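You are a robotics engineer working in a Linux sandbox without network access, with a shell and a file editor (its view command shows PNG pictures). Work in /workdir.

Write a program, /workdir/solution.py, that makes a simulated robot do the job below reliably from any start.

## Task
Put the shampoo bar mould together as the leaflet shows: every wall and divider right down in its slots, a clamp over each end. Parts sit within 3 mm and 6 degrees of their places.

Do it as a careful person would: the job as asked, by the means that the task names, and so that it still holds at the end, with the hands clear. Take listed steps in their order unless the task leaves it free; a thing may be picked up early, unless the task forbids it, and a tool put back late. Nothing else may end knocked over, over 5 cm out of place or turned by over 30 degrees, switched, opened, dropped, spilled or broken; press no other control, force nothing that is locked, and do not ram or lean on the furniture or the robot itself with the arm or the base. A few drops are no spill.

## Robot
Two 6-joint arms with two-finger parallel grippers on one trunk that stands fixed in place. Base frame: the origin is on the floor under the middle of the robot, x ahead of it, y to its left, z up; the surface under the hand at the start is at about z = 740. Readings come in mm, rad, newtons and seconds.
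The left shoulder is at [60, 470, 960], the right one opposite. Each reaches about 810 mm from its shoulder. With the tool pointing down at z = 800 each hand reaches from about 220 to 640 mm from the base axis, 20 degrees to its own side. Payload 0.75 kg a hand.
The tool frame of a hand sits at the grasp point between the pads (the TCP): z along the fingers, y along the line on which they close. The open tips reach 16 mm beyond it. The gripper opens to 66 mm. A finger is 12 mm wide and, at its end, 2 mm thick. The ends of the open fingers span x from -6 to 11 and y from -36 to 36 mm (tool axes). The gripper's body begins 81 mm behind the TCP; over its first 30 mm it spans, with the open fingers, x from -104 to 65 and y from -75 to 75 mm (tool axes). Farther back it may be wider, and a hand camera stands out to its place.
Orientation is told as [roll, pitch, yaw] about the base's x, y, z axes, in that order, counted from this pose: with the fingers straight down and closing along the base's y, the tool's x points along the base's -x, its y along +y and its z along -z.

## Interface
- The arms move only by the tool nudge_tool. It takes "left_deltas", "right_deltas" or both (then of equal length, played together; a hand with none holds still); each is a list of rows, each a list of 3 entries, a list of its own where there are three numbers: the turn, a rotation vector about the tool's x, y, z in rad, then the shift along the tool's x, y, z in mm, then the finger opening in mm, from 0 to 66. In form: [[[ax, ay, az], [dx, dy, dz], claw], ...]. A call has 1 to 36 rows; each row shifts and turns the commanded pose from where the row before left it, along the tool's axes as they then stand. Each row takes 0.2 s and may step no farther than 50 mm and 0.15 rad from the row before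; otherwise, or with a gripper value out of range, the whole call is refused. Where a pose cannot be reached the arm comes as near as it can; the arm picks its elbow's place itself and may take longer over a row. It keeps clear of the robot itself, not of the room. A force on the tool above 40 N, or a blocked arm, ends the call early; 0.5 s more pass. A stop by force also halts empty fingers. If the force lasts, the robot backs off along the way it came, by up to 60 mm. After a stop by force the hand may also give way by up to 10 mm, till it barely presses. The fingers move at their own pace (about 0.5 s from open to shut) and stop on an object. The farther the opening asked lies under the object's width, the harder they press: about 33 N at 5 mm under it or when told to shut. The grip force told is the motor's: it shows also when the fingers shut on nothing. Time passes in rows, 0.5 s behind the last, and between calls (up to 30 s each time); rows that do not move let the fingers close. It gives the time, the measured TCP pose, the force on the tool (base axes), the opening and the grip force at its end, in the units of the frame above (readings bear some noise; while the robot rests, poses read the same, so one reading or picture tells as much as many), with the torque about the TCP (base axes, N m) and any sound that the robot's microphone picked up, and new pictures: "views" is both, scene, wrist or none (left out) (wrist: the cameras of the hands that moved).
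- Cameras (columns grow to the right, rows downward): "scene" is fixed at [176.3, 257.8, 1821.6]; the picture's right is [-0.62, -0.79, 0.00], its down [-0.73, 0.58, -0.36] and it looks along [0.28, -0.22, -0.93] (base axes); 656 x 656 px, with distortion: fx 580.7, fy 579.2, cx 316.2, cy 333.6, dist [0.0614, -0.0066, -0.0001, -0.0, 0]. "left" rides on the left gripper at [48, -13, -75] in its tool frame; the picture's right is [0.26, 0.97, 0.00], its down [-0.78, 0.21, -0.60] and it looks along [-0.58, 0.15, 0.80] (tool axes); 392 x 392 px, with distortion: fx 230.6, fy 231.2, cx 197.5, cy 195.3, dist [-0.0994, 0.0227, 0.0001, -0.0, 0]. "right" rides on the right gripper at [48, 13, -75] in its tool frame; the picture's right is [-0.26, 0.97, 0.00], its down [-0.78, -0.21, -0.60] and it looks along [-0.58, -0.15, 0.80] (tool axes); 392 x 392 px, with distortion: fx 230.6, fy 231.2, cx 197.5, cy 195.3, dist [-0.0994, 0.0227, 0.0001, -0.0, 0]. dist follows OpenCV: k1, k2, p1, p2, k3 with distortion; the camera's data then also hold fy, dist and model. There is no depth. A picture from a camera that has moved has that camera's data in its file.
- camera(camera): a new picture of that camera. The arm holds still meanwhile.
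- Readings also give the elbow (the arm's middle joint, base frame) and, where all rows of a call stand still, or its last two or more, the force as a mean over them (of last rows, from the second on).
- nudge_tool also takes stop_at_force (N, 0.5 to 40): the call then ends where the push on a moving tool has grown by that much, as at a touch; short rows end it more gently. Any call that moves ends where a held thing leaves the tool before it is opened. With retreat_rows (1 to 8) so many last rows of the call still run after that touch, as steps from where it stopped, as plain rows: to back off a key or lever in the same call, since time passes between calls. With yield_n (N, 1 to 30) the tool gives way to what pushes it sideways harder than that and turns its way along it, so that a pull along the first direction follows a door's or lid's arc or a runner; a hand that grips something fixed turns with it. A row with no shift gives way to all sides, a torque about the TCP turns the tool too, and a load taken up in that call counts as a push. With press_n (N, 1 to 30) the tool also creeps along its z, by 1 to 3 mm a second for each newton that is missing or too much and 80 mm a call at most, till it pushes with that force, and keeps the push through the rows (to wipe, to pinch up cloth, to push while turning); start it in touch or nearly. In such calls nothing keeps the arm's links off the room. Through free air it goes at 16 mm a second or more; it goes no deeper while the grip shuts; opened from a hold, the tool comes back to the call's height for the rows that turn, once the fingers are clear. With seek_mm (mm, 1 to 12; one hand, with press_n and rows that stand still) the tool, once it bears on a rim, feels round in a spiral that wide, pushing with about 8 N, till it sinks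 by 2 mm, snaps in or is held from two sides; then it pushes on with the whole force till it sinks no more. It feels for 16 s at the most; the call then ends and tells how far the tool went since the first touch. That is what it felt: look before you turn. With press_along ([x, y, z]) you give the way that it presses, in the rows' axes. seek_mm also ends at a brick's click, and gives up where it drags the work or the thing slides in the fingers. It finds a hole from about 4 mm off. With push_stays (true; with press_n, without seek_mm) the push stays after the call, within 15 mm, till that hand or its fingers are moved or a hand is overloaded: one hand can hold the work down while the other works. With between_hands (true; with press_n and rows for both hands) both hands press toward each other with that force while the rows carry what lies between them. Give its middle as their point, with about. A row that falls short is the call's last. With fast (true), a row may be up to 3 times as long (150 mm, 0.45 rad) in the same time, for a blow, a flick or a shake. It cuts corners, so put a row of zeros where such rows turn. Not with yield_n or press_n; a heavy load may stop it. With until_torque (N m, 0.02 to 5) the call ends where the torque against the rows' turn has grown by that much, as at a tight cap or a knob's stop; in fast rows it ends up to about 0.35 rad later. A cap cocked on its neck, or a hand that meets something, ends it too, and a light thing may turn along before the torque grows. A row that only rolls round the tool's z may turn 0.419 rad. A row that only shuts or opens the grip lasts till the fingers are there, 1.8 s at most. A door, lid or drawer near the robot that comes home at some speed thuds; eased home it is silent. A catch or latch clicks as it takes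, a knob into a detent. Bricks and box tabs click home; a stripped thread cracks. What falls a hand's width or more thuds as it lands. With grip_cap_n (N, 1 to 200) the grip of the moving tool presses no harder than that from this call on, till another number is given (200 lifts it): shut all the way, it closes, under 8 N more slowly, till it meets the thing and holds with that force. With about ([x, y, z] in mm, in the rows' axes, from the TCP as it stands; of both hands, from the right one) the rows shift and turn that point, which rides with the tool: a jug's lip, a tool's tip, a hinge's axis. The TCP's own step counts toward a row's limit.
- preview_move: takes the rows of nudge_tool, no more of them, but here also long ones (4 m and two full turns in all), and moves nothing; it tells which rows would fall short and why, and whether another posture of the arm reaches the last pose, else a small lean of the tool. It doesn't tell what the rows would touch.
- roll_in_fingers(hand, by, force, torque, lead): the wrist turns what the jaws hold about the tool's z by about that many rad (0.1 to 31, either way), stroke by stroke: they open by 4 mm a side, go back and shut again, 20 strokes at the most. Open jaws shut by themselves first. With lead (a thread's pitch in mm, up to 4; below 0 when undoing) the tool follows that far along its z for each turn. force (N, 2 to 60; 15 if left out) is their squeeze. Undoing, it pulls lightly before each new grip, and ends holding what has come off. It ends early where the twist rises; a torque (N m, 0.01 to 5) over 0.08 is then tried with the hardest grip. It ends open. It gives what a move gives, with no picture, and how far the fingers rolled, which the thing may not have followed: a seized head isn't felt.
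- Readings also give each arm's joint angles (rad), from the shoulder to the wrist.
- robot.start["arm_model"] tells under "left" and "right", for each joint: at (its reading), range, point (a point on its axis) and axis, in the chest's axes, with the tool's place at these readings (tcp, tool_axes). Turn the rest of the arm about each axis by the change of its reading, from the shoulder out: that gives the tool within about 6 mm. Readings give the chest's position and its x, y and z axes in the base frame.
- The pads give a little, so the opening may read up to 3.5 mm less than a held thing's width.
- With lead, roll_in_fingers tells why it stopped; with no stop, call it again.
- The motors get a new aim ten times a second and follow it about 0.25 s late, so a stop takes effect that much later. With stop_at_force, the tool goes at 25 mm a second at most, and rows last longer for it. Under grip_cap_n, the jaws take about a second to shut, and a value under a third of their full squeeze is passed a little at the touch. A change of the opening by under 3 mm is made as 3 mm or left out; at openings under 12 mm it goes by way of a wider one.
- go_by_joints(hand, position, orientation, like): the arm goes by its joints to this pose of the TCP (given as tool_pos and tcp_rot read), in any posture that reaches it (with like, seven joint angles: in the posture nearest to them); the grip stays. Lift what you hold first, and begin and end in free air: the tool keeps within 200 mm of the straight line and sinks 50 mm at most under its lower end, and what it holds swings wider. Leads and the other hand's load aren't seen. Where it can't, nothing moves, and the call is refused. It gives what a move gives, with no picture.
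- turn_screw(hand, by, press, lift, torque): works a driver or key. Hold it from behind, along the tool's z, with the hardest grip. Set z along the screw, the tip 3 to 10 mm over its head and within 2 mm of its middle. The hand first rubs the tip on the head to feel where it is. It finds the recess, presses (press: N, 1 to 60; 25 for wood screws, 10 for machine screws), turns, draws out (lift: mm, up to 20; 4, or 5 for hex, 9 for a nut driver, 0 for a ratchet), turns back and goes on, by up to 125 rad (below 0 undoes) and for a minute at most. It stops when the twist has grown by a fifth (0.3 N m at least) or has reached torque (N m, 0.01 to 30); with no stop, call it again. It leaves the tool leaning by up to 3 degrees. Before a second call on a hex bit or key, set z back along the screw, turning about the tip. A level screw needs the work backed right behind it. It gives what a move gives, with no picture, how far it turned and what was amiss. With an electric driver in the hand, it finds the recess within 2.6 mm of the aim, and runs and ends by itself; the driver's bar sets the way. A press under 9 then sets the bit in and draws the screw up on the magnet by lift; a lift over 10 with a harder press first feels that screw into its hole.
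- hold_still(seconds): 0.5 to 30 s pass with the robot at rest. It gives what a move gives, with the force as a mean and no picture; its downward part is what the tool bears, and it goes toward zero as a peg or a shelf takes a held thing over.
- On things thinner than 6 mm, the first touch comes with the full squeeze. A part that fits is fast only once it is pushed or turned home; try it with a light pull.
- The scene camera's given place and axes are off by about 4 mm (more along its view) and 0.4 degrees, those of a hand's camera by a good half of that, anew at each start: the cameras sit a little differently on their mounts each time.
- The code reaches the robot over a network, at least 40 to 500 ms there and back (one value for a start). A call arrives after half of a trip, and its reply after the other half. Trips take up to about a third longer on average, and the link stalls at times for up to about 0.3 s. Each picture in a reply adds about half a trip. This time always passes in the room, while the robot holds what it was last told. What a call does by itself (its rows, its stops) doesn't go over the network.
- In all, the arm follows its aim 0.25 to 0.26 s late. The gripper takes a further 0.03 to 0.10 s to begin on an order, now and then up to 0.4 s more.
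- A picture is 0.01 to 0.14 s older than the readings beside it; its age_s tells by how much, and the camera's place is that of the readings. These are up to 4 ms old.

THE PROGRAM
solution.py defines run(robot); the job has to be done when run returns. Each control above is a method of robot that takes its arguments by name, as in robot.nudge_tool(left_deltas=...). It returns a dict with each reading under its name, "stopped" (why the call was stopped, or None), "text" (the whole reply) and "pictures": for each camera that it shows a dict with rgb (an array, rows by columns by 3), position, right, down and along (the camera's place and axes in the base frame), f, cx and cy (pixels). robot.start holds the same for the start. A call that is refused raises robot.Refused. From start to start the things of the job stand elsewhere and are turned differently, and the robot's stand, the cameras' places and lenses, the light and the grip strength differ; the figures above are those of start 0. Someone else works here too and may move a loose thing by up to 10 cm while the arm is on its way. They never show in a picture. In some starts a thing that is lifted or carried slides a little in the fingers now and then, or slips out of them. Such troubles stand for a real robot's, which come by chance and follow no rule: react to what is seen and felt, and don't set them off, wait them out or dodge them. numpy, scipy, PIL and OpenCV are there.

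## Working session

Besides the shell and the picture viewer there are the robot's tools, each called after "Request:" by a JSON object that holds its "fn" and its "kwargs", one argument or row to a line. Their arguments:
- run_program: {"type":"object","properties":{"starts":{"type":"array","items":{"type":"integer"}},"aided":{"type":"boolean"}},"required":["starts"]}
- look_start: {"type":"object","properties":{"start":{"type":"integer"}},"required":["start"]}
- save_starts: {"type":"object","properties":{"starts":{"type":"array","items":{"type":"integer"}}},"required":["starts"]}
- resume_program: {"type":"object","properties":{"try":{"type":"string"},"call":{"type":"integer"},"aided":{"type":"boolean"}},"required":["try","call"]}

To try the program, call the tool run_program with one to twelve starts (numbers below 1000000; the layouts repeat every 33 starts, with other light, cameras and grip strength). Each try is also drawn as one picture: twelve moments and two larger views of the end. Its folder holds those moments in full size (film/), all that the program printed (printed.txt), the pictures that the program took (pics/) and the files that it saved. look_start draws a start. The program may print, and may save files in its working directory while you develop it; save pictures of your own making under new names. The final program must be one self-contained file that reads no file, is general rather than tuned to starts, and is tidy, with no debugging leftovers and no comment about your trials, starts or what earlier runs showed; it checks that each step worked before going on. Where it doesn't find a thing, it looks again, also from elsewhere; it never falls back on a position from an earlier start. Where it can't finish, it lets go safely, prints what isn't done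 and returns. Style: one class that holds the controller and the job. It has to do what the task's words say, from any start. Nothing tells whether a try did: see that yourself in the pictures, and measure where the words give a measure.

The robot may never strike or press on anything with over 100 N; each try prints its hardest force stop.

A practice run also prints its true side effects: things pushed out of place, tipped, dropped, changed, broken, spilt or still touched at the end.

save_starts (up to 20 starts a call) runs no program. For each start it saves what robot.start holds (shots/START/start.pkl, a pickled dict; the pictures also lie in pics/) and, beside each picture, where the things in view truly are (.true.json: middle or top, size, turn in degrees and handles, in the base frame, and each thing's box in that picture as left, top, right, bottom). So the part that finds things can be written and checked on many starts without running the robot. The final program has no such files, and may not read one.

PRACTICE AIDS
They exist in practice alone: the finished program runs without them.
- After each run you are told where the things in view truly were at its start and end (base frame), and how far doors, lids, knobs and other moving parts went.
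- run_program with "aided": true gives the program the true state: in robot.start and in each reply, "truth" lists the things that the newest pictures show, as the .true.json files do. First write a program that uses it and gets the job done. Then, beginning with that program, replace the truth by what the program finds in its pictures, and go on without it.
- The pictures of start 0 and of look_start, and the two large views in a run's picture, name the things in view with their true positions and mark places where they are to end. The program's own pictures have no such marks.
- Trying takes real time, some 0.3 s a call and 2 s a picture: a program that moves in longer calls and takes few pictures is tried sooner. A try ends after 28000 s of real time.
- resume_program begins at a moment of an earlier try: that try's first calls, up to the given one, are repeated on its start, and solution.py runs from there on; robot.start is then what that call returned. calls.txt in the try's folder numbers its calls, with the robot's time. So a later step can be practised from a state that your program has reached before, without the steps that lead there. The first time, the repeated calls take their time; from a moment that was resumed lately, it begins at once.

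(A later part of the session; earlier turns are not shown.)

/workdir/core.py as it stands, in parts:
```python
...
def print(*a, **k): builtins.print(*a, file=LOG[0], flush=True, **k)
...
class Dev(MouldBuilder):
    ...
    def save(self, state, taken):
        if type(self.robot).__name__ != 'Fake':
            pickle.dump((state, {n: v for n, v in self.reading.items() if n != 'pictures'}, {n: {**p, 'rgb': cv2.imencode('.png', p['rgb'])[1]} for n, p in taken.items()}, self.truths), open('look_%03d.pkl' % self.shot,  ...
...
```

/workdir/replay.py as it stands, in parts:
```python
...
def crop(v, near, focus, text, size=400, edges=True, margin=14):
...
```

View /workdir/v/m.png

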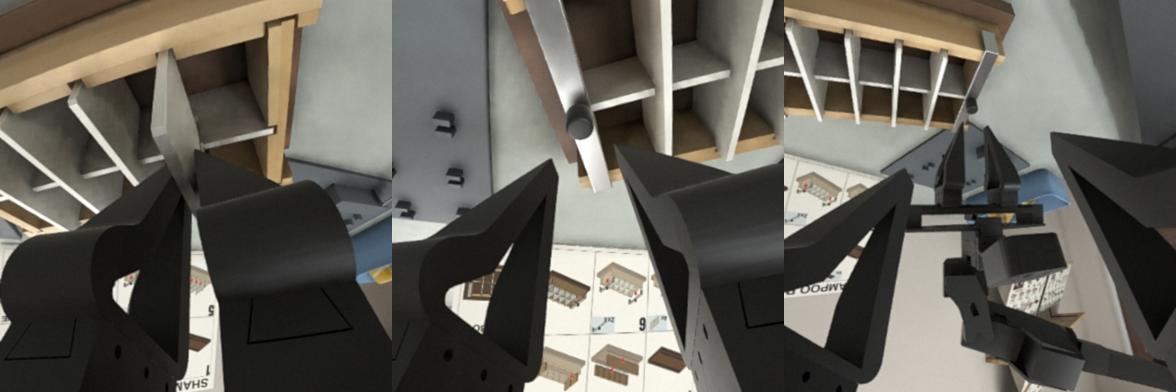

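Request:
{"fn": "run_program", "kwargs": {
  "starts": [224,225,226,227,228,229,230,231,232,233,234,235]
}}

```text
start 224: the program ran to its end; ended at 716 s after 450 calls; force stops 0; side effects: none; picture: runs/053_start224/film.png
truly, at the start (base frame, mm): mould base middle [517.0, 31.0, 752.0], turned -7.0 degrees; mould side middle [515.0, 370.0, 780.0], turned -86.0 degrees; mould end middle [659.0, -177.0, 774.0], turned -90.0 degrees; mould clamp middle [364.0, -214.0, 763.0], turned -64.0 degrees; mould side middle [580.0, 375.0, 780.0], turned -86.0 degrees; mould end middle [660.0, -321.0, 774.0], turned -90.0 degrees; mould clamp middle [365.0, 415.0, 763.0], turned -89.0 degrees; long divider middle [650.0, 379.0, 774.0], turned -86.0 degrees; short divider middle [524.0, -178.0, 780.0], turned -90.0 degrees; short divider middle [525.0, -322.0, 780.0], turned -90.0 degrees; short divider middle [589.0, -177.0, 780.0], turned -90.0 degrees; short divider middle [590.0, -321.0, 780.0], turned -90.0 degrees; parts board middle [550.0, 373.0, 759.0], turned -86.0 degrees; parts board middle [560.0, -250.0, 759.0], turned -90.0 degrees
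truly, at the end (base frame, mm): mould base middle [354.0, 44.0, 752.0], turned -48.0 degrees; mould side middle [396.0, 81.0, 783.0], turned 132.0 degrees; mould end middle [285.0, 122.0, 789.0], turned -138.0 degrees; mould clamp middle [424.0, -35.0, 810.0], turned -138.0 degrees; mould side middle [313.0, 6.0, 783.0], turned -48.0 degrees; mould end middle [425.0, -35.0, 789.0], turned 42.0 degrees; mould clamp middle [285.0, 121.0, 810.0], turned -137.0 degrees; long divider middle [356.0, 43.0, 789.0], turned -48.0 degrees; short divider middle [395.0, -1.0, 795.0], turned -138.0 degrees; short divider middle [368.0, 28.0, 795.0], turned 42.0 degrees; short divider middle [342.0, 58.0, 795.0], turned -138.0 degrees; short divider middle [315.0, 88.0, 795.0], turned 42.0 degrees

start 225: the program ran to its end; ended at 809 s after 463 calls; force stops 0; side effects: none; picture: runs/053_start225/film.png
truly, at the start (base frame, mm): mould base middle [478.0, 60.0, 752.0], turned -173.0 degrees; mould side middle [489.0, 382.0, 780.0], turned -90.0 degrees; mould end middle [658.0, -191.0, 774.0], turned -93.0 degrees; mould clamp middle [455.0, -254.0, 774.0], turned -93.0 degrees; mould side middle [554.0, 382.0, 780.0], turned -90.0 degrees; mould end middle [651.0, -335.0, 774.0], turned -93.0 degrees; mould clamp middle [379.0, 467.0, 767.0], turned 179.0 degrees; long divider middle [624.0, 381.0, 774.0], turned -90.0 degrees; short divider middle [523.0, -185.0, 780.0], turned -93.0 degrees; short divider middle [516.0, -329.0, 780.0], turned -93.0 degrees; short divider middle [588.0, -188.0, 780.0], turned -93.0 degrees; short divider middle [581.0, -332.0, 780.0], turned -93.0 degrees; parts board middle [555.0, -259.0, 759.0], turned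 -93.0 degrees
truly, at the end (base frame, mm): mould base middle [342.0, 56.0, 752.0], turned 132.0 degrees; mould side middle [385.0, 93.0, 783.0], turned 132.0 degrees; mould end middle [274.0, 134.0, 789.0], turned -138.0 degrees; mould clamp middle [413.0, -23.0, 810.0], turned -139.0 degrees; mould side middle [301.0, 18.0, 783.0], turned -48.0 degrees; mould end middle [414.0, -23.0, 789.0], turned 42.0 degrees; mould clamp middle [273.0, 133.0, 810.0], turned -138.0 degrees; long divider middle [344.0, 55.0, 789.0], turned -48.0 degrees; short divider middle [384.0, 11.0, 795.0], turned -138.0 degrees; short divider middle [357.0, 40.0, 795.0], turned 42.0 degrees; short divider middle [330.0, 70.0, 795.0], turned -138.0 degrees; short divider middle [304.0, 100.0, 795.0], turned 42.0 degrees

start 226: the program ran to its end; ended at 747 s after 454 calls; force stops 0; side effects: none; picture: runs/053_start226/film.png
truly, at the start (base frame, mm): mould base middle [565.0, 70.0, 752.0], turned -90.0 degrees; mould side middle [514.0, 374.0, 780.0], turned -90.0 degrees; mould end middle [655.0, -163.0, 774.0], turned -90.0 degrees; mould clamp middle [414.0, -269.0, 771.0], turned -5.0 degrees; mould side middle [579.0, 374.0, 780.0], turned -90.0 degrees; mould end middle [655.0, -307.0, 774.0], turned -90.0 degrees; mould clamp middle [419.0, 418.0, 772.0], turned 88.0 degrees; long divider middle [649.0, 375.0, 774.0], turned -90.0 degrees; short divider middle [520.0, -163.0, 780.0], turned -90.0 degrees; short divider middle [520.0, -307.0, 780.0], turned -90.0 degrees; short divider middle [585.0, -163.0, 780.0], turned -90.0 degrees; short divider middle [585.0, -307.0, 780.0], turned -90.0 degrees; parts board middle [555.0, -235.0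, 759.0], turned -90.0 degrees; parts board middle [549.0, 374.0, 759.0], turned -90.0 degrees; teal t-shirt middle [556.0, -518.0, 776.0], its own corners (two of the hem, then the upper outer ends) [[569.0, -600.0, 746.0], [552.0, -531.0, 745.0], [660.0, -471.0, 745.0], [481.0, -575.0, 745.0]], the middle of its top edge [581.0, -440.0, 750.0], 19% lying open
truly, at the end (base frame, mm): mould base middle [371.0, 46.0, 752.0], turned -63.0 degrees; mould side middle [421.0, 72.0, 783.0], turned 117.0 degrees; mould end middle [324.0, 141.0, 789.0], turned -153.0 degrees; mould clamp middle [419.0, -46.0, 810.0], turned -153.0 degrees; mould side middle [321.0, 21.0, 783.0], turned -63.0 degrees; mould clamp middle [324.0, 139.0, 810.0], turned 27.0 degrees; long divider middle [372.0, 48.0, 789.0], turned -63.0 degrees; short divider middle [399.0, -6.0, 795.0], turned -153.0 degrees; short divider middle [381.0, 29.0, 795.0], turned 27.0 degrees; short divider middle [362.0, 65.0, 795.0], turned -153.0 degrees; short divider middle [344.0, 101.0, 795.0], turned 27.0 degrees

start 227: the program ran to its end; ended at 739 s after 479 calls; force stops 0; side effects: none; picture: runs/053_start227/film.png
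truly, at the start (base frame, mm): mould base middle [528.0, -29.0, 752.0], turned -12.0 degrees; mould side middle [514.0, 267.0, 780.0], turned -89.0 degrees; mould end middle [655.0, -263.0, 774.0], turned -90.0 degrees; mould clamp middle [367.0, -340.0, 767.0], turned 16.0 degrees; mould side middle [579.0, 267.0, 780.0], turned -89.0 degrees; mould end middle [655.0, -407.0, 774.0], turned -90.0 degrees; mould clamp middle [441.0, 317.0, 774.0], turned 119.0 degrees; long divider middle [649.0, 268.0, 774.0], turned -89.0 degrees; short divider middle [520.0, -263.0, 780.0], turned -90.0 degrees; short divider middle [520.0, -407.0, 780.0], turned -90.0 degrees; short divider middle [585.0, -263.0, 780.0], turned -90.0 degrees; short divider middle [585.0, -407.0, 780.0], turned -90.0 degrees; parts board middle [555.0, -335.0, 759.0], turned -90.0 degrees; parts board middle [549.0, 267.0, 759.0], turned -89.0 degrees; teal t-shirt middle [556.0, -618.0, 776.0], its own corners (two of the hem, then the upper outer ends) [[569.0, -700.0, 746.0], [552.0, -631.0, 745.0], [660.0, -571.0, 745.0], [481.0, -675.0, 745.0]], the middle of its top edge [581.0, -540.0, 750.0], 19% lying open; laundry tub middle [565.0, -626.0, 782.0], turned -90.0 degrees
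truly, at the end (base frame, mm): mould base middle [354.0, 1.0, 752.0], turned -50.0 degrees; mould side middle [397.0, 37.0, 783.0], turned 130.0 degrees; mould end middle [287.0, 82.0, 789.0], turned -140.0 degrees; mould clamp middle [421.0, -79.0, 810.0], turned 40.0 degrees; mould side middle [311.0, -35.0, 783.0], turned -50.0 degrees; mould end middle [422.0, -79.0, 789.0], turned 40.0 degrees; mould clamp middle [287.0, 82.0, 810.0], turned 40.0 degrees; long divider middle [354.0, 2.0, 789.0], turned -50.0 degrees; short divider middle [392.0, -45.0, 795.0], turned 40.0 degrees; short divider middle [367.0, -14.0, 795.0], turned 40.0 degrees; short divider middle [341.0, 17.0, 795.0], turned -140.0 degrees; short divider middle [316.0, 47.0, 795.0], turned 40.0 degrees

start 228: the program ran to its end; ended at 685 s after 439 calls; force stops 0; side effects: none; picture: runs/053_start228/film.png
truly, at the start (base frame, mm): mould base middle [503.0, -24.0, 752.0], turned 162.0 degrees; mould side middle [509.0, 265.0, 780.0], turned -96.0 degrees; mould end middle [651.0, -269.0, 774.0], turned -90.0 degrees; mould clamp middle [426.0, -379.0, 772.0], turned -34.0 degrees; mould side middle [574.0, 259.0, 780.0], turned -96.0 degrees; mould end middle [650.0, -413.0, 774.0], turned -90.0 degrees; mould clamp middle [416.0, 354.0, 767.0], turned -10.0 degrees; long divider middle [644.0, 252.0, 774.0], turned -96.0 degrees; short divider middle [516.0, -268.0, 780.0], turned -90.0 degrees; short divider middle [515.0, -412.0, 780.0], turned -90.0 degrees; short divider middle [581.0, -268.0, 780.0], turned -90.0 degrees; short divider middle [580.0, -412.0, 780.0], turned -90.0 degrees; parts board middle [550.0, -340.0, 759.0], turned -90.0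 degrees; parts board middle [544.0, 262.0, 759.0], turned -96.0 degrees
truly, at the end (base frame, mm): mould base middle [348.0, -5.0, 752.0], turned 131.0 degrees; mould side middle [390.0, 33.0, 783.0], turned 131.0 degrees; mould end middle [279.0, 75.0, 789.0], turned -139.0 degrees; mould clamp middle [417.0, -83.0, 810.0], turned 41.0 degrees; mould side middle [305.0, -41.0, 783.0], turned -49.0 degrees; mould end middle [417.0, -83.0, 789.0], turned 41.0 degrees; mould clamp middle [278.0, 74.0, 810.0], turned -139.0 degrees; long divider middle [348.0, -4.0, 789.0], turned -49.0 degrees; short divider middle [387.0, -49.0, 795.0], turned 41.0 degrees; short divider middle [361.0, -19.0, 795.0], turned 41.0 degrees; short divider middle [335.0, 11.0, 795.0], turned 41.0 degrees; short divider middle [308.0, 41.0, 795.0], turned 41.0 degrees

start 229: the program ran to its end; ended at 696 s after 447 calls; force stops 0; side effects: none; picture: runs/053_start229/film.png
truly, at the start (base frame, mm): mould base middle [560.0, -25.0, 752.0], turned -92.0 degrees; mould side middle [505.0, 286.0, 780.0], turned -96.0 degrees; mould end middle [657.0, -269.0, 774.0], turned -91.0 degrees; mould clamp middle [432.0, -335.0, 772.0], turned 148.0 degrees; mould side middle [570.0, 279.0, 780.0], turned -96.0 degrees; mould end middle [655.0, -413.0, 774.0], turned -91.0 degrees; mould clamp middle [420.0, 384.0, 763.0], turned -121.0 degrees; long divider middle [640.0, 273.0, 774.0], turned -96.0 degrees; short divider middle [522.0, -268.0, 780.0], turned -91.0 degrees; short divider middle [520.0, -412.0, 780.0], turned -91.0 degrees; short divider middle [587.0, -269.0, 780.0], turned -91.0 degrees; short divider middle [585.0, -413.0, 780.0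], turned -91.0 degrees; parts board middle [556.0, -340.0, 759.0], turned -91.0 degrees; parts board middle [540.0, 282.0, 759.0], turned -96.0 degrees
truly, at the end (base frame, mm): mould base middle [335.0, -26.0, 752.0], turned -54.0 degrees; mould side middle [381.0, 7.0, 783.0], turned 126.0 degrees; mould end middle [274.0, 59.0, 789.0], turned -144.0 degrees; mould clamp middle [398.0, -111.0, 810.0], turned 36.0 degrees; mould side middle [290.0, -59.0, 783.0], turned -54.0 degrees; mould clamp middle [273.0, 58.0, 810.0], turned -144.0 degrees; long divider middle [337.0, -26.0, 789.0], turned -54.0 degrees; short divider middle [372.0, -75.0, 795.0], turned 36.0 degrees; short divider middle [348.0, -42.0, 795.0], turned 36.0 degrees; short divider middle [324.0, -10.0, 795.0], turned -144.0 degrees; short divider middle [301.0, 22.0, 795.0], turned 36.0 degrees

start 230: the program ran to its end; ended at 1230 s after 665 calls; force stops 1, the hardest at 40 N; side effects: none; picture: runs/053_start230/film.png
truly, at the start (base frame, mm): mould base middle [523.0, 38.0, 752.0], turned -23.0 degrees; mould side middle [524.0, 340.0, 780.0], turned -91.0 degrees; mould end middle [655.0, -213.0, 774.0], turned -90.0 degrees; mould clamp middle [357.0, -258.0, 763.0], turned -69.0 degrees; mould side middle [589.0, 340.0, 780.0], turned -91.0 degrees; mould end middle [655.0, -357.0, 774.0], turned -90.0 degrees; mould clamp middle [390.0, 336.0, 767.0], turned -141.0 degrees; long divider middle [659.0, 339.0, 774.0], turned -91.0 degrees; short divider middle [520.0, -213.0, 780.0], turned -90.0 degrees; short divider middle [520.0, -357.0, 780.0], turned -90.0 degrees; short divider middle [585.0, -213.0, 780.0], turned -90.0 degrees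; short divider middle [585.0, -357.0, 780.0], turned -90.0 degrees; parts board middle [555.0, -285.0, 759.0], turned -90.0 degrees
truly, at the end (base frame, mm): mould base middle [361.0, 2.0, 752.0], turned -48.0 degrees; mould side middle [402.0, 40.0, 783.0], turned 133.0 degrees; mould end middle [290.0, 80.0, 789.0], turned -137.0 degrees; mould clamp middle [432.0, -75.0, 810.0], turned -138.0 degrees; mould side middle [319.0, -35.0, 783.0], turned -47.0 degrees; mould end middle [432.0, -74.0, 789.0], turned 42.0 degrees; mould clamp middle [289.0, 80.0, 810.0], turned 43.0 degrees; long divider middle [360.0, 3.0, 789.0], turned -47.0 degrees; short divider middle [401.0, -41.0, 795.0], turned 42.0 degrees; short divider middle [374.0, -12.0, 795.0], turned 42.0 degrees; short divider middle [347.0, 18.0, 795.0], turned -138.0 degrees; short divider middle [320.0, 47.0, 795.0], turned 42.0 degrees

start 231: the program ran to its end; ended at 852 s after 502 calls; force stops 0; side effects: none; picture: runs/053_start231/film.png
truly, at the start (base frame, mm): mould base middle [481.0, 50.0, 752.0], turned -28.0 degrees; mould side middle [501.0, 375.0, 780.0], turned -88.0 degrees; mould end middle [649.0, -188.0, 774.0], turned -90.0 degrees; mould clamp middle [448.0, -259.0, 774.0], turned -90.0 degrees; mould side middle [566.0, 377.0, 780.0], turned -88.0 degrees; mould end middle [648.0, -332.0, 774.0], turned -90.0 degrees; mould clamp middle [435.0, 411.0, 774.0], turned 72.0 degrees; long divider middle [636.0, 380.0, 774.0], turned -88.0 degrees; short divider middle [514.0, -187.0, 780.0], turned -90.0 degrees; short divider middle [513.0, -331.0, 780.0], turned -90.0 degrees; short divider middle [579.0, -187.0, 780.0], turned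 -90.0 degrees; short divider middle [578.0, -331.0, 780.0], turned -90.0 degrees; parts board middle [548.0, -259.0, 759.0], turned -90.0 degrees; parts board middle [536.0, 376.0, 759.0], turned -88.0 degrees
truly, at the end (base frame, mm): mould base middle [385.0, 52.0, 752.0], turned -55.0 degrees; mould side middle [431.0, 85.0, 783.0], turned 125.0 degrees; mould end middle [325.0, 138.0, 789.0], turned -145.0 degrees; mould clamp middle [445.0, -33.0, 810.0], turned -145.0 degrees; mould side middle [339.0, 20.0, 783.0], turned -55.0 degrees; mould end middle [446.0, -33.0, 789.0], turned 35.0 degrees; mould clamp middle [325.0, 137.0, 810.0], turned 36.0 degrees; long divider middle [385.0, 53.0, 789.0], turned -55.0 degrees; short divider middle [420.0, 4.0, 795.0], turned 35.0 degrees; short divider middle [397.0, 37.0, 795.0], turned 35.0 degrees; short divider middle [374.0, 69.0, 795.0], turned -145.0 degrees; short divider middle [351.0, 102.0, 795.0], turned 35.0 degrees

start 232: the program ran to its end; ended at 977 s after 620 calls; force stops 0; side effects: none; picture: runs/053_start232/film.png
truly, at the start (base frame, mm): mould base middle [528.0, 16.0, 752.0], turned 168.0 degrees; mould side middle [523.0, 293.0, 780.0], turned -91.0 degrees; mould end middle [655.0, -263.0, 774.0], turned -90.0 degrees; mould clamp middle [370.0, -315.0, 747.0], turned 112.0 degrees; mould side middle [588.0, 293.0, 780.0], turned -91.0 degrees; mould end middle [655.0, -407.0, 774.0], turned -90.0 degrees; mould clamp middle [392.0, 353.0, 767.0], turned -152.0 degrees; long divider middle [658.0, 292.0, 774.0], turned -91.0 degrees; short divider middle [520.0, -263.0, 780.0], turned -90.0 degrees; short divider middle [520.0, -407.0, 780.0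], turned -90.0 degrees; short divider middle [585.0, -263.0, 780.0], turned -90.0 degrees; short divider middle [585.0, -407.0, 780.0], turned -90.0 degrees; parts board middle [555.0, -335.0, 759.0], turned -90.0 degrees; parts board middle [558.0, 293.0, 759.0], turned -91.0 degrees
truly, at the end (base frame, mm): mould base middle [355.0, 1.0, 752.0], turned 125.0 degrees; mould side middle [400.0, 34.0, 783.0], turned 125.0 degrees; mould end middle [295.0, 88.0, 789.0], turned -145.0 degrees; mould clamp middle [416.0, -85.0, 810.0], turned -145.0 degrees; mould side middle [309.0, -31.0, 783.0], turned -55.0 degrees; mould end middle [416.0, -84.0, 789.0], turned 35.0 degrees; mould clamp middle [294.0, 87.0, 810.0], turned -145.0 degrees; long divider middle [355.0, 2.0, 789.0], turned -55.0 degrees; short divider middle [390.0, -47.0, 795.0], turned 35.0 degrees; short divider middle [366.0, -14.0, 795.0], turned 35.0 degrees; short divider middle [343.0, 19.0, 795.0], turned -145.0 degrees; short divider middle [321.0, 51.0, 795.0], turned 35.0 degrees

start 233: the program ran to its end; ended at 767 s after 488 calls; force stops 0; side effects: none; picture: runs/053_start233/film.png
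truly, at the start (base frame, mm): mould base middle [567.0, 63.0, 752.0], turned -87.0 degrees; mould side middle [496.0, 383.0, 780.0], turned -88.0 degrees; mould end middle [651.0, -168.0, 774.0], turned -90.0 degrees; mould clamp middle [389.0, -196.0, 767.0], turned -151.0 degrees; mould side middle [561.0, 386.0, 780.0], turned -88.0 degrees; mould end middle [651.0, -312.0, 774.0], turned -90.0 degrees; mould clamp middle [380.0, 419.0, 767.0], turned -139.0 degrees; long divider middle [630.0, 388.0, 774.0], turned -88.0 degrees; short divider middle [516.0, -168.0, 780.0], turned -90.0 degrees; short divider middle [516.0, -312.0, 780.0], turned -90.0 degrees; short divider middle [581.0, -168.0, 780.0], turned -90.0 degrees; short divider middle [581.0, -312.0, 780.0], turned -90.0 degrees; parts board middle [551.0, -240.0, 759.0], turned -90.0 degrees; teal t-shirt middle [556.0, -518.0, 776.0], its own corners (two of the hem, then the upper outer ends) [[569.0, -600.0, 746.0], [552.0, -531.0, 745.0], [660.0, -471.0, 745.0], [481.0, -575.0, 745.0]], the middle of its top edge [581.0, -440.0, 750.0], 19% lying open; parts board middle [531.0, 385.0, 759.0], turned -88.0 degrees
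truly, at the end (base frame, mm): mould base middle [332.0, 58.0, 752.0], turned -54.0 degrees; mould side middle [377.0, 91.0, 783.0], turned 126.0 degrees; mould end middle [271.0, 144.0, 789.0], turned -144.0 degrees; mould clamp middle [393.0, -26.0, 810.0], turned -145.0 degrees; mould side middle [286.0, 26.0, 783.0], turned -54.0 degrees; mould end middle [394.0, -26.0, 789.0], turned 36.0 degrees; mould clamp middle [271.0, 143.0, 810.0], turned -145.0 degrees; long divider middle [332.0, 59.0, 789.0], turned -54.0 degrees; short divider middle [367.0, 10.0, 795.0], turned 36.0 degrees; short divider middle [344.0, 43.0, 795.0], turned 36.0 degrees; short divider middle [320.0, 76.0, 795.0], turned -144.0 degrees; short divider middle [297.0, 108.0, 795.0], turned 36.0 degrees

start 234: the program ran to its end; ended at 1004 s after 605 calls; force stops 0; side effects: none; picture: runs/053_start234/film.png
truly, at the start (base frame, mm): mould base middle [569.0, 19.0, 752.0], turned -89.0 degrees; mould side middle [500.0, 324.0, 780.0], turned -93.0 degrees; mould end middle [655.0, -213.0, 774.0], turned -90.0 degrees; mould clamp middle [429.0, -314.0, 772.0], turned -12.0 degrees; mould side middle [564.0, 320.0, 780.0], turned -93.0 degrees; mould end middle [655.0, -357.0, 774.0], turned -90.0 degrees; mould clamp middle [412.0, 318.0, 773.0], turned -103.0 degrees; long divider middle [634.0, 317.0, 774.0], turned -93.0 degrees; short divider middle [520.0, -213.0, 780.0], turned -90.0 degrees; short divider middle [520.0, -357.0, 780.0], turned -90.0 degrees; short divider middle [585.0, -213.0, 780.0], turned -90.0 degrees; short divider middle [585.0, -357.0, 780.0], turned -90.0 degrees; parts board middle [534.0, 322.0, 759.0], turned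 -93.0 degrees; parts board middle [555.0, -285.0, 759.0], turned -90.0 degrees
truly, at the end (base frame, mm): mould base middle [392.0, 4.0, 752.0], turned -59.0 degrees; mould side middle [441.0, 32.0, 783.0], turned 121.0 degrees; mould end middle [339.0, 93.0, 789.0], turned -149.0 degrees; mould clamp middle [446.0, -87.0, 810.0], turned 31.0 degrees; mould side middle [344.0, -25.0, 783.0], turned -59.0 degrees; mould end middle [447.0, -87.0, 789.0], turned 31.0 degrees; mould clamp middle [338.0, 93.0, 810.0], turned 31.0 degrees; long divider middle [394.0, 3.0, 789.0], turned -59.0 degrees; short divider middle [424.0, -48.0, 795.0], turned 31.0 degrees; short divider middle [403.0, -14.0, 795.0], turned 31.0 degrees; short divider middle [383.0, 20.0, 795.0], turned -149.0 degrees; short divider middle [362.0, 55.0, 795.0], turned 31.0 degrees

start 235: the program ran to its end; ended at 737 s after 490 calls; force stops 0; side effects: none; picture: runs/053_start235/film.png
truly, at the start (base frame, mm): mould base middle [528.0, -18.0, 752.0], turned -89.0 degrees; mould side middle [514.0, 278.0, 780.0], turned -90.0 degrees; mould end middle [655.0, -263.0, 774.0], turned -90.0 degrees; mould clamp middle [370.0, -357.0, 763.0], turned -61.0 degrees; mould side middle [579.0, 278.0, 780.0], turned -90.0 degrees; mould end middle [655.0, -407.0, 774.0], turned -90.0 degrees; mould clamp middle [367.0, 263.0, 763.0], turned 66.0 degrees; long divider middle [649.0, 278.0, 774.0], turned -90.0 degrees; short divider middle [520.0, -263.0, 780.0], turned -90.0 degrees; short divider middle [520.0, -407.0, 780.0], turned -90.0 degrees; short divider middle [585.0, -263.0, 780.0], turned -90.0 degrees; short divider middle [585.0, -407.0, 780.0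], turned -90.0 degrees; parts board middle [555.0, -335.0, 759.0], turned -90.0 degrees; parts board middle [549.0, 278.0, 759.0], turned -90.0 degrees; teal t-shirt middle [556.0, -618.0, 776.0], its own corners (two of the hem, then the upper outer ends) [[569.0, -700.0, 746.0], [552.0, -631.0, 745.0], [660.0, -571.0, 745.0], [481.0, -675.0, 745.0]], the middle of its top edge [581.0, -540.0, 750.0], 19% lying open
truly, at the end (base frame, mm): mould base middle [354.0, -36.0, 752.0], turned -58.0 degrees; mould side middle [402.0, -6.0, 783.0], turned 122.0 degrees; mould end middle [411.0, -124.0, 789.0], turned 32.0 degrees; mould clamp middle [410.0, -124.0, 810.0], turned -149.0 degrees; mould side middle [307.0, -65.0, 783.0], turned -58.0 degrees; mould end middle [299.0, 53.0, 789.0], turned -148.0 degrees; mould clamp middle [299.0, 52.0, 810.0], turned 33.0 degrees; long divider middle [355.0, -35.0, 789.0], turned -58.0 degrees; short divider middle [387.0, -86.0, 795.0], turned 32.0 degrees; short divider middle [365.0, -52.0, 795.0], turned 32.0 degrees; short divider middle [344.0, -19.0, 795.0], turned -148.0 degrees; short divider middle [323.0, 15.0, 795.0], turned 32.0 degrees
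```

```bash
cd /workdir && cmp solution.py sol_052.py && echo same && ls runs | tail -15 && ls runs/053_start230 && cat runs/053_start230/printed.txt; grep -n -i -E "stop|force" runs/053_start230/calls.txt | head -20; wc -l solution.py
```

```text
same
052_start221
052_start222
052_start223
053_start224
053_start225
053_start226
053_start227
053_start228
053_start229
053_start230
053_start231
053_start232
053_start233
053_start234
053_start235
calls.txt
film
film.png
pics
printed.txt
solution.py
1678 solution.py
```

```bash
cd /workdir && head -5 runs/053_start230/calls.txt | cut -c1-300; wc -l runs/053_start230/calls.txt; ls runs/053_start230/pics | wc -l; ls runs/053_start230/film; awk '{print $0}' runs/053_start230/calls.txt | cut -c1-90 | sed -n '1,665p' | awk '{print $3,$4}' | sort | uniq -c | sort -rn | head
```

```text
1 0.2 s camera
2 0.8 s camera
3 5.7 s nudge_tool
4 6.8 s go_by_joints
5 8.0 s nudge_tool
665 runs/053_start230/calls.txt
460
00_0s.png
01_66s.png
02_117s.png
03_165s.png
04_236s.png
05_333s.png
06_415s.png
07_575s.png
08_758s.png
09_991s.png
10_1105s.png
11_1230s.png
    435 s nudge_tool
    227 s camera
      3 s go_by_joints
```

View /workdir/runs/053_start230/film.png

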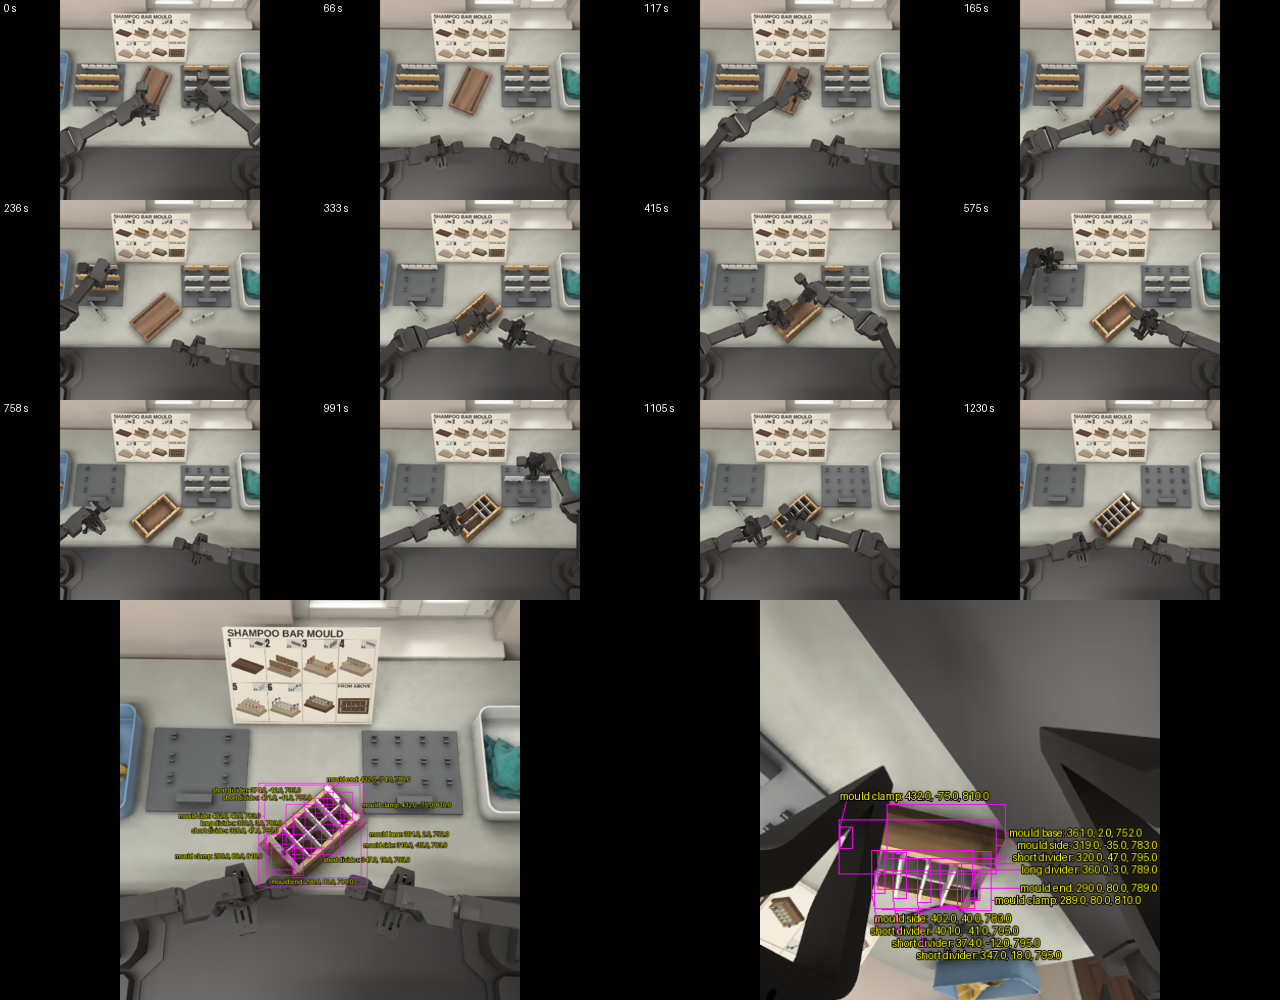

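```bash
cd /workdir && awk '$2>560 && $2<860' runs/053_start230/calls.txt | tr '\n' ';' | cut -c1-6000; echo; ls runs/053_start230/pics | grep png | tr '\n' ' ' | cut -c1-5000
```

```text
277 562.4 s nudge_tool;278 564.3 s nudge_tool;279 568.6 s nudge_tool;280 569.8 s nudge_tool;281 570.2 s camera;282 570.9 s camera;283 573.1 s nudge_tool;284 575.4 s nudge_tool;285 577.2 s nudge_tool;286 579.1 s nudge_tool;287 580.6 s nudge_tool;288 583.0 s nudge_tool;289 590.3 s nudge_tool;290 591.8 s nudge_tool;291 592.1 s camera;292 592.6 s camera;293 595.2 s nudge_tool;294 597.0 s nudge_tool;295 597.4 s camera;296 597.9 s camera;297 600.3 s nudge_tool;298 602.2 s nudge_tool;299 604.0 s nudge_tool;300 605.9 s nudge_tool;301 607.8 s nudge_tool;302 609.2 s nudge_tool;303 609.6 s camera;304 610.1 s camera;305 612.4 s nudge_tool;306 614.2 s nudge_tool;307 614.6 s camera;308 615.1 s camera;309 617.4 s nudge_tool;310 619.2 s nudge_tool;311 621.1 s nudge_tool;312 622.9 s nudge_tool;313 624.8 s nudge_tool;314 626.0 s nudge_tool;315 626.4 s camera;316 626.9 s camera;317 631.0 s nudge_tool;318 632.2 s nudge_tool;319 632.6 s camera;320 633.1 s camera;321 638.6 s nudge_tool;322 640.2 s nudge_tool;323 640.6 s camera;324 641.1 s camera;325 643.4 s nudge_tool;326 645.2 s nudge_tool;327 645.6 s camera;328 646.1 s camera;329 648.1 s nudge_tool;330 649.8 s nudge_tool;331 651.6 s nudge_tool;332 653.3 s nudge_tool;333 655.1 s nudge_tool;334 656.6 s nudge_tool;335 656.9 s camera;336 657.5 s camera;337 659.5 s nudge_tool;338 661.2 s nudge_tool;339 662.9 s nudge_tool;340 663.2 s camera;341 663.7 s camera;342 665.6 s nudge_tool;343 667.2 s nudge_tool;344 669.1 s nudge_tool;345 671.0 s nudge_tool;346 672.8 s nudge_tool;347 674.3 s nudge_tool;348 674.6 s camera;349 675.1 s camera;350 677.2 s nudge_tool;351 679.1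 s nudge_tool;352 680.9 s nudge_tool;353 681.3 s camera;354 681.8 s camera;355 683.9 s nudge_tool;356 685.5 s nudge_tool;357 687.3 s nudge_tool;358 688.9 s nudge_tool;359 690.8 s nudge_tool;360 692.2 s nudge_tool;361 692.6 s camera;362 693.1 s camera;363 697.0 s nudge_tool;364 698.9 s nudge_tool;365 699.2 s camera;366 699.8 s camera;367 705.0 s nudge_tool;368 706.7 s nudge_tool;369 707.0 s camera;370 707.5 s camera;371 709.7 s nudge_tool;372 711.5 s nudge_tool;373 713.4 s nudge_tool;374 713.7 s camera;375 714.2 s camera;376 716.2 s nudge_tool;377 718.1 s nudge_tool;378 719.9 s nudge_tool;379 721.9 s nudge_tool;380 723.7 s nudge_tool;381 725.0 s nudge_tool;382 725.3 s camera;383 725.8 s camera;384 729.3 s nudge_tool;385 730.7 s nudge_tool;386 731.1 s camera;387 731.6 s camera;388 736.3 s nudge_tool;389 737.9 s nudge_tool;390 738.3 s camera;391 738.8 s camera;392 741.0 s nudge_tool;393 743.1 s nudge_tool;394 744.1 s nudge_tool;395 752.0 s nudge_tool;396 753.3 s nudge_tool;397 756.9 s nudge_tool;398 758.0 s nudge_tool;399 758.3 s camera;400 764.7 s nudge_tool;401 765.8 s nudge_tool;402 766.1 s camera;403 774.6 s nudge_tool;404 776.1 s nudge_tool;405 776.4 s camera;406 776.9 s camera;407 779.5 s nudge_tool;408 781.4 s nudge_tool;409 781.7 s camera;410 782.2 s camera;411 784.5 s nudge_tool;412 786.4 s nudge_tool;413 788.2 s nudge_tool;414 790.1 s nudge_tool;415 791.9 s nudge_tool;416 793.4 s nudge_tool;417 793.7 s camera;418 794.2 s camera;419 798.7 s nudge_tool;420 800.0 s nudge_tool;421 800.3 s camera;422 800.8 s camera;423 803.1 s nudge_tool;424 805.1 s nudge_tool;425 806.9 s nudge_tool;426 808.7 s nudge_tool;427 810.6 s nudge_tool;428 812.7 s nudge_tool;429 814.5 s nudge_tool;430 816.6 s nudge_tool;431 818.5 s nudge_tool;432 818.8 s camera;433 819.3 s camera;434 821.2 s nudge_tool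;435 823.2 s nudge_tool;436 823.6 s camera;437 824.1 s camera;438 830.8 s camera;439 831.3 s camera;440 840.3 s nudge_tool;441 842.5 s nudge_tool;442 850.6 s nudge_tool;443 852.1 s nudge_tool;444 853.2 s go_by_joints;445 854.4 s nudge_tool;446 854.8 s camera;447 855.5 s camera;448 859.4 s nudge_tool;

000_left.png 000_right.png 000_scene.png 001_left.png 002_right.png 011_scene.png 015_left.png 016_left.png 020_left.png 021_left.png 028_right.png 029_right.png 032_right.png 034_right.png 041_left.png 043_left.png 052_left.png 054_left.png 056_left.png 059_left.png 061_left.png 063_left.png 066_left.png 069_left.png 075_left.png 081_left.png 083_left.png 090_left.png 092_left.png 094_left.png 097_left.png 099_left.png 101_left.png 104_left.png 106_left.png 112_left.png 121_right.png 122_left.png 133_right.png 134_left.png 137_right.png 138_left.png 146_right.png 147_left.png 151_right.png 152_left.png 158_right.png 159_left.png 168_right.png 169_left.png 173_right.png 174_left.png 180_right.png 181_left.png 186_right.png 187_left.png 192_left.png 193_right.png 202_left.png 203_right.png 207_left.png 208_right.png 215_left.png 216_right.png 220_left.png 222_right.png 226_left.png 227_right.png 230_left.png 231_right.png 235_left.png 236_right.png 240_left.png 241_right.png 248_left.png 249_right.png 253_left.png 254_right.png 256_left.png 257_right.png 259_left.png 260_right.png 266_left.png 267_right.png 273_left.png 274_right.png 283_left.png 287_left.png 288_right.png 291_left.png 292_right.png 299_left.png 300_right.png 302_left.png 303_right.png 311_left.png 312_right.png 317_right.png 318_left.png 328_right.png 329_left.png 332_right.png 333_left.png 341_right.png 342_left.png 345_right.png 346_left.png 353_right.png 354_left.png 357_right.png 358_left.png 362_right.png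 363_left.png 366_right.png 367_left.png 374_right.png 375_left.png 379_right.png 380_left.png 388_right.png 389_left.png 393_right.png 394_left.png 401_right.png 402_left.png 405_right.png 406_left.png 409_right.png 410_left.png 415_right.png 416_left.png 423_right.png 424_left.png 427_right.png 428_left.png 431_right.png 432_left.png 441_scene.png 444_right.png 447_right.png 448_left.png 451_right.png 452_left.png 459_right.png 460_left.png 464_right.png 465_left.png 475_right.png 476_left.png 479_right.png 480_left.png 481_right.png 482_left.png 490_left.png 491_right.png 500_left.png 503_left.png 504_right.png 506_left.png 507_right.png 515_left.png 516_right.png 518_left.png 519_right.png 525_left.png 526_right.png 531_left.png 532_right.png 540_left.png 541_right.png 543_left.png 544_right.png 550_left.png 551_right.png 553_left.png 554_right.png 564_left.png 565_right.png 568_left.png 569_right.png 575_left.png 576_right.png 584_left.png 585_right.png 587_left.png 588_right.png 595_left.png 596_right.png 598_left.png 599_right.png 605_left.png 606_right.png 612_left.png 613_right.png 621_left.png 622_right.png 625_left.png 626_right.png 633_left.png 634_right.png 636_left.png 637_right.png 644_left.png 645_right.png 650_left.png 651_right.png 659_left.png 660_right.png 662_left.png 663_right.png 668_left.png 669_right.png 672_left.png 673_right.png 674_left.png 675_right.png 678_left.png 679_right.png 685_right.png 686_left.png 694_right.png 695_left.png 697_right.png 698_left.png 702_right.png 703_left.png 706_right.png 707_left.png 710_right.png 711_left.png 
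```

```bash
cd /workdir && python3 -c "
from PIL import Image, ImageDraw
import glob,os
fs=[f for f in sorted(glob.glob('runs/053_start230/pics/*.png')) if 311<=int(os.path.basename(f)[:3])<=482 and 'scene' not in f]
print(len(fs))
W=8;s=240
im=Image.new('RGB',(W*s,((len(fs)+W-1)//W)*s))
d=ImageDraw.Draw(im)
for i,f in enumerate(fs):
    im.paste(Image.open(f).convert('RGB').resize((s,s)),((i%W)*s,(i//W)*s)); d.text(((i%W)*s+3,(i//W)*s+3),os.path.basename(f),fill=(255,255,0))
im.save('/tmp/m230.png')
"
```

```text
57
```

View /tmp/m230.png

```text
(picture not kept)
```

```bash
cd /workdir && for d in runs/052_* runs/053_*; do echo "$d $(wc -l < $d/calls.txt) $(tail -1 $d/calls.txt) printed:$(wc -c < $d/printed.txt)"; done; python3 -c "
from PIL import Image
fs=['runs/052_start214','runs/053_start234','runs/052_start216','runs/053_start232']
for k in range(2):
    im=Image.new('RGB',(1280,1200))
    for i,f in enumerate(fs[2*k:2*k+2]):
        im.paste(Image.open(f+'/film.png').convert('RGB').crop((0,0,1280,600)),(0,600*i))
    im.save(f'/tmp/f{k}.png')
"
```

```text
runs/052_start212 442 442 819.8 s nudge_tool printed:0
runs/052_start213 517 517 790.5 s nudge_tool printed:0
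runs/052_start214 590 590 877.1 s nudge_tool printed:0
runs/052_start215 477 477 733.1 s nudge_tool printed:0
runs/052_start216 619 619 1105.5 s nudge_tool printed:0
runs/052_start217 461 461 699.9 s nudge_tool printed:0
runs/052_start218 485 485 794.2 s nudge_tool printed:0
runs/052_start219 442 442 810.6 s nudge_tool printed:0
runs/052_start220 444 444 661.8 s nudge_tool printed:0
runs/052_start221 458 458 827.2 s nudge_tool printed:0
runs/052_start222 500 500 887.4 s nudge_tool printed:0
runs/052_start223 459 459 746.4 s nudge_tool printed:0
runs/053_start224 450 450 715.5 s nudge_tool printed:0
runs/053_start225 463 463 809.0 s nudge_tool printed:0
runs/053_start226 454 454 747.0 s nudge_tool printed:0
runs/053_start227 479 479 739.1 s nudge_tool printed:0
runs/053_start228 439 439 685.2 s nudge_tool printed:0
runs/053_start229 447 447 695.5 s nudge_tool printed:0
runs/053_start230 665 665 1230.1 s nudge_tool printed:0
runs/053_start231 502 502 852.3 s nudge_tool printed:0
runs/053_start232 620 620 976.5 s nudge_tool printed:0
runs/053_start233 488 488 766.6 s nudge_tool printed:0
runs/053_start234 605 605 1003.8 s nudge_tool printed:0
runs/053_start235 490 490 737.3 s nudge_tool printed:0
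```

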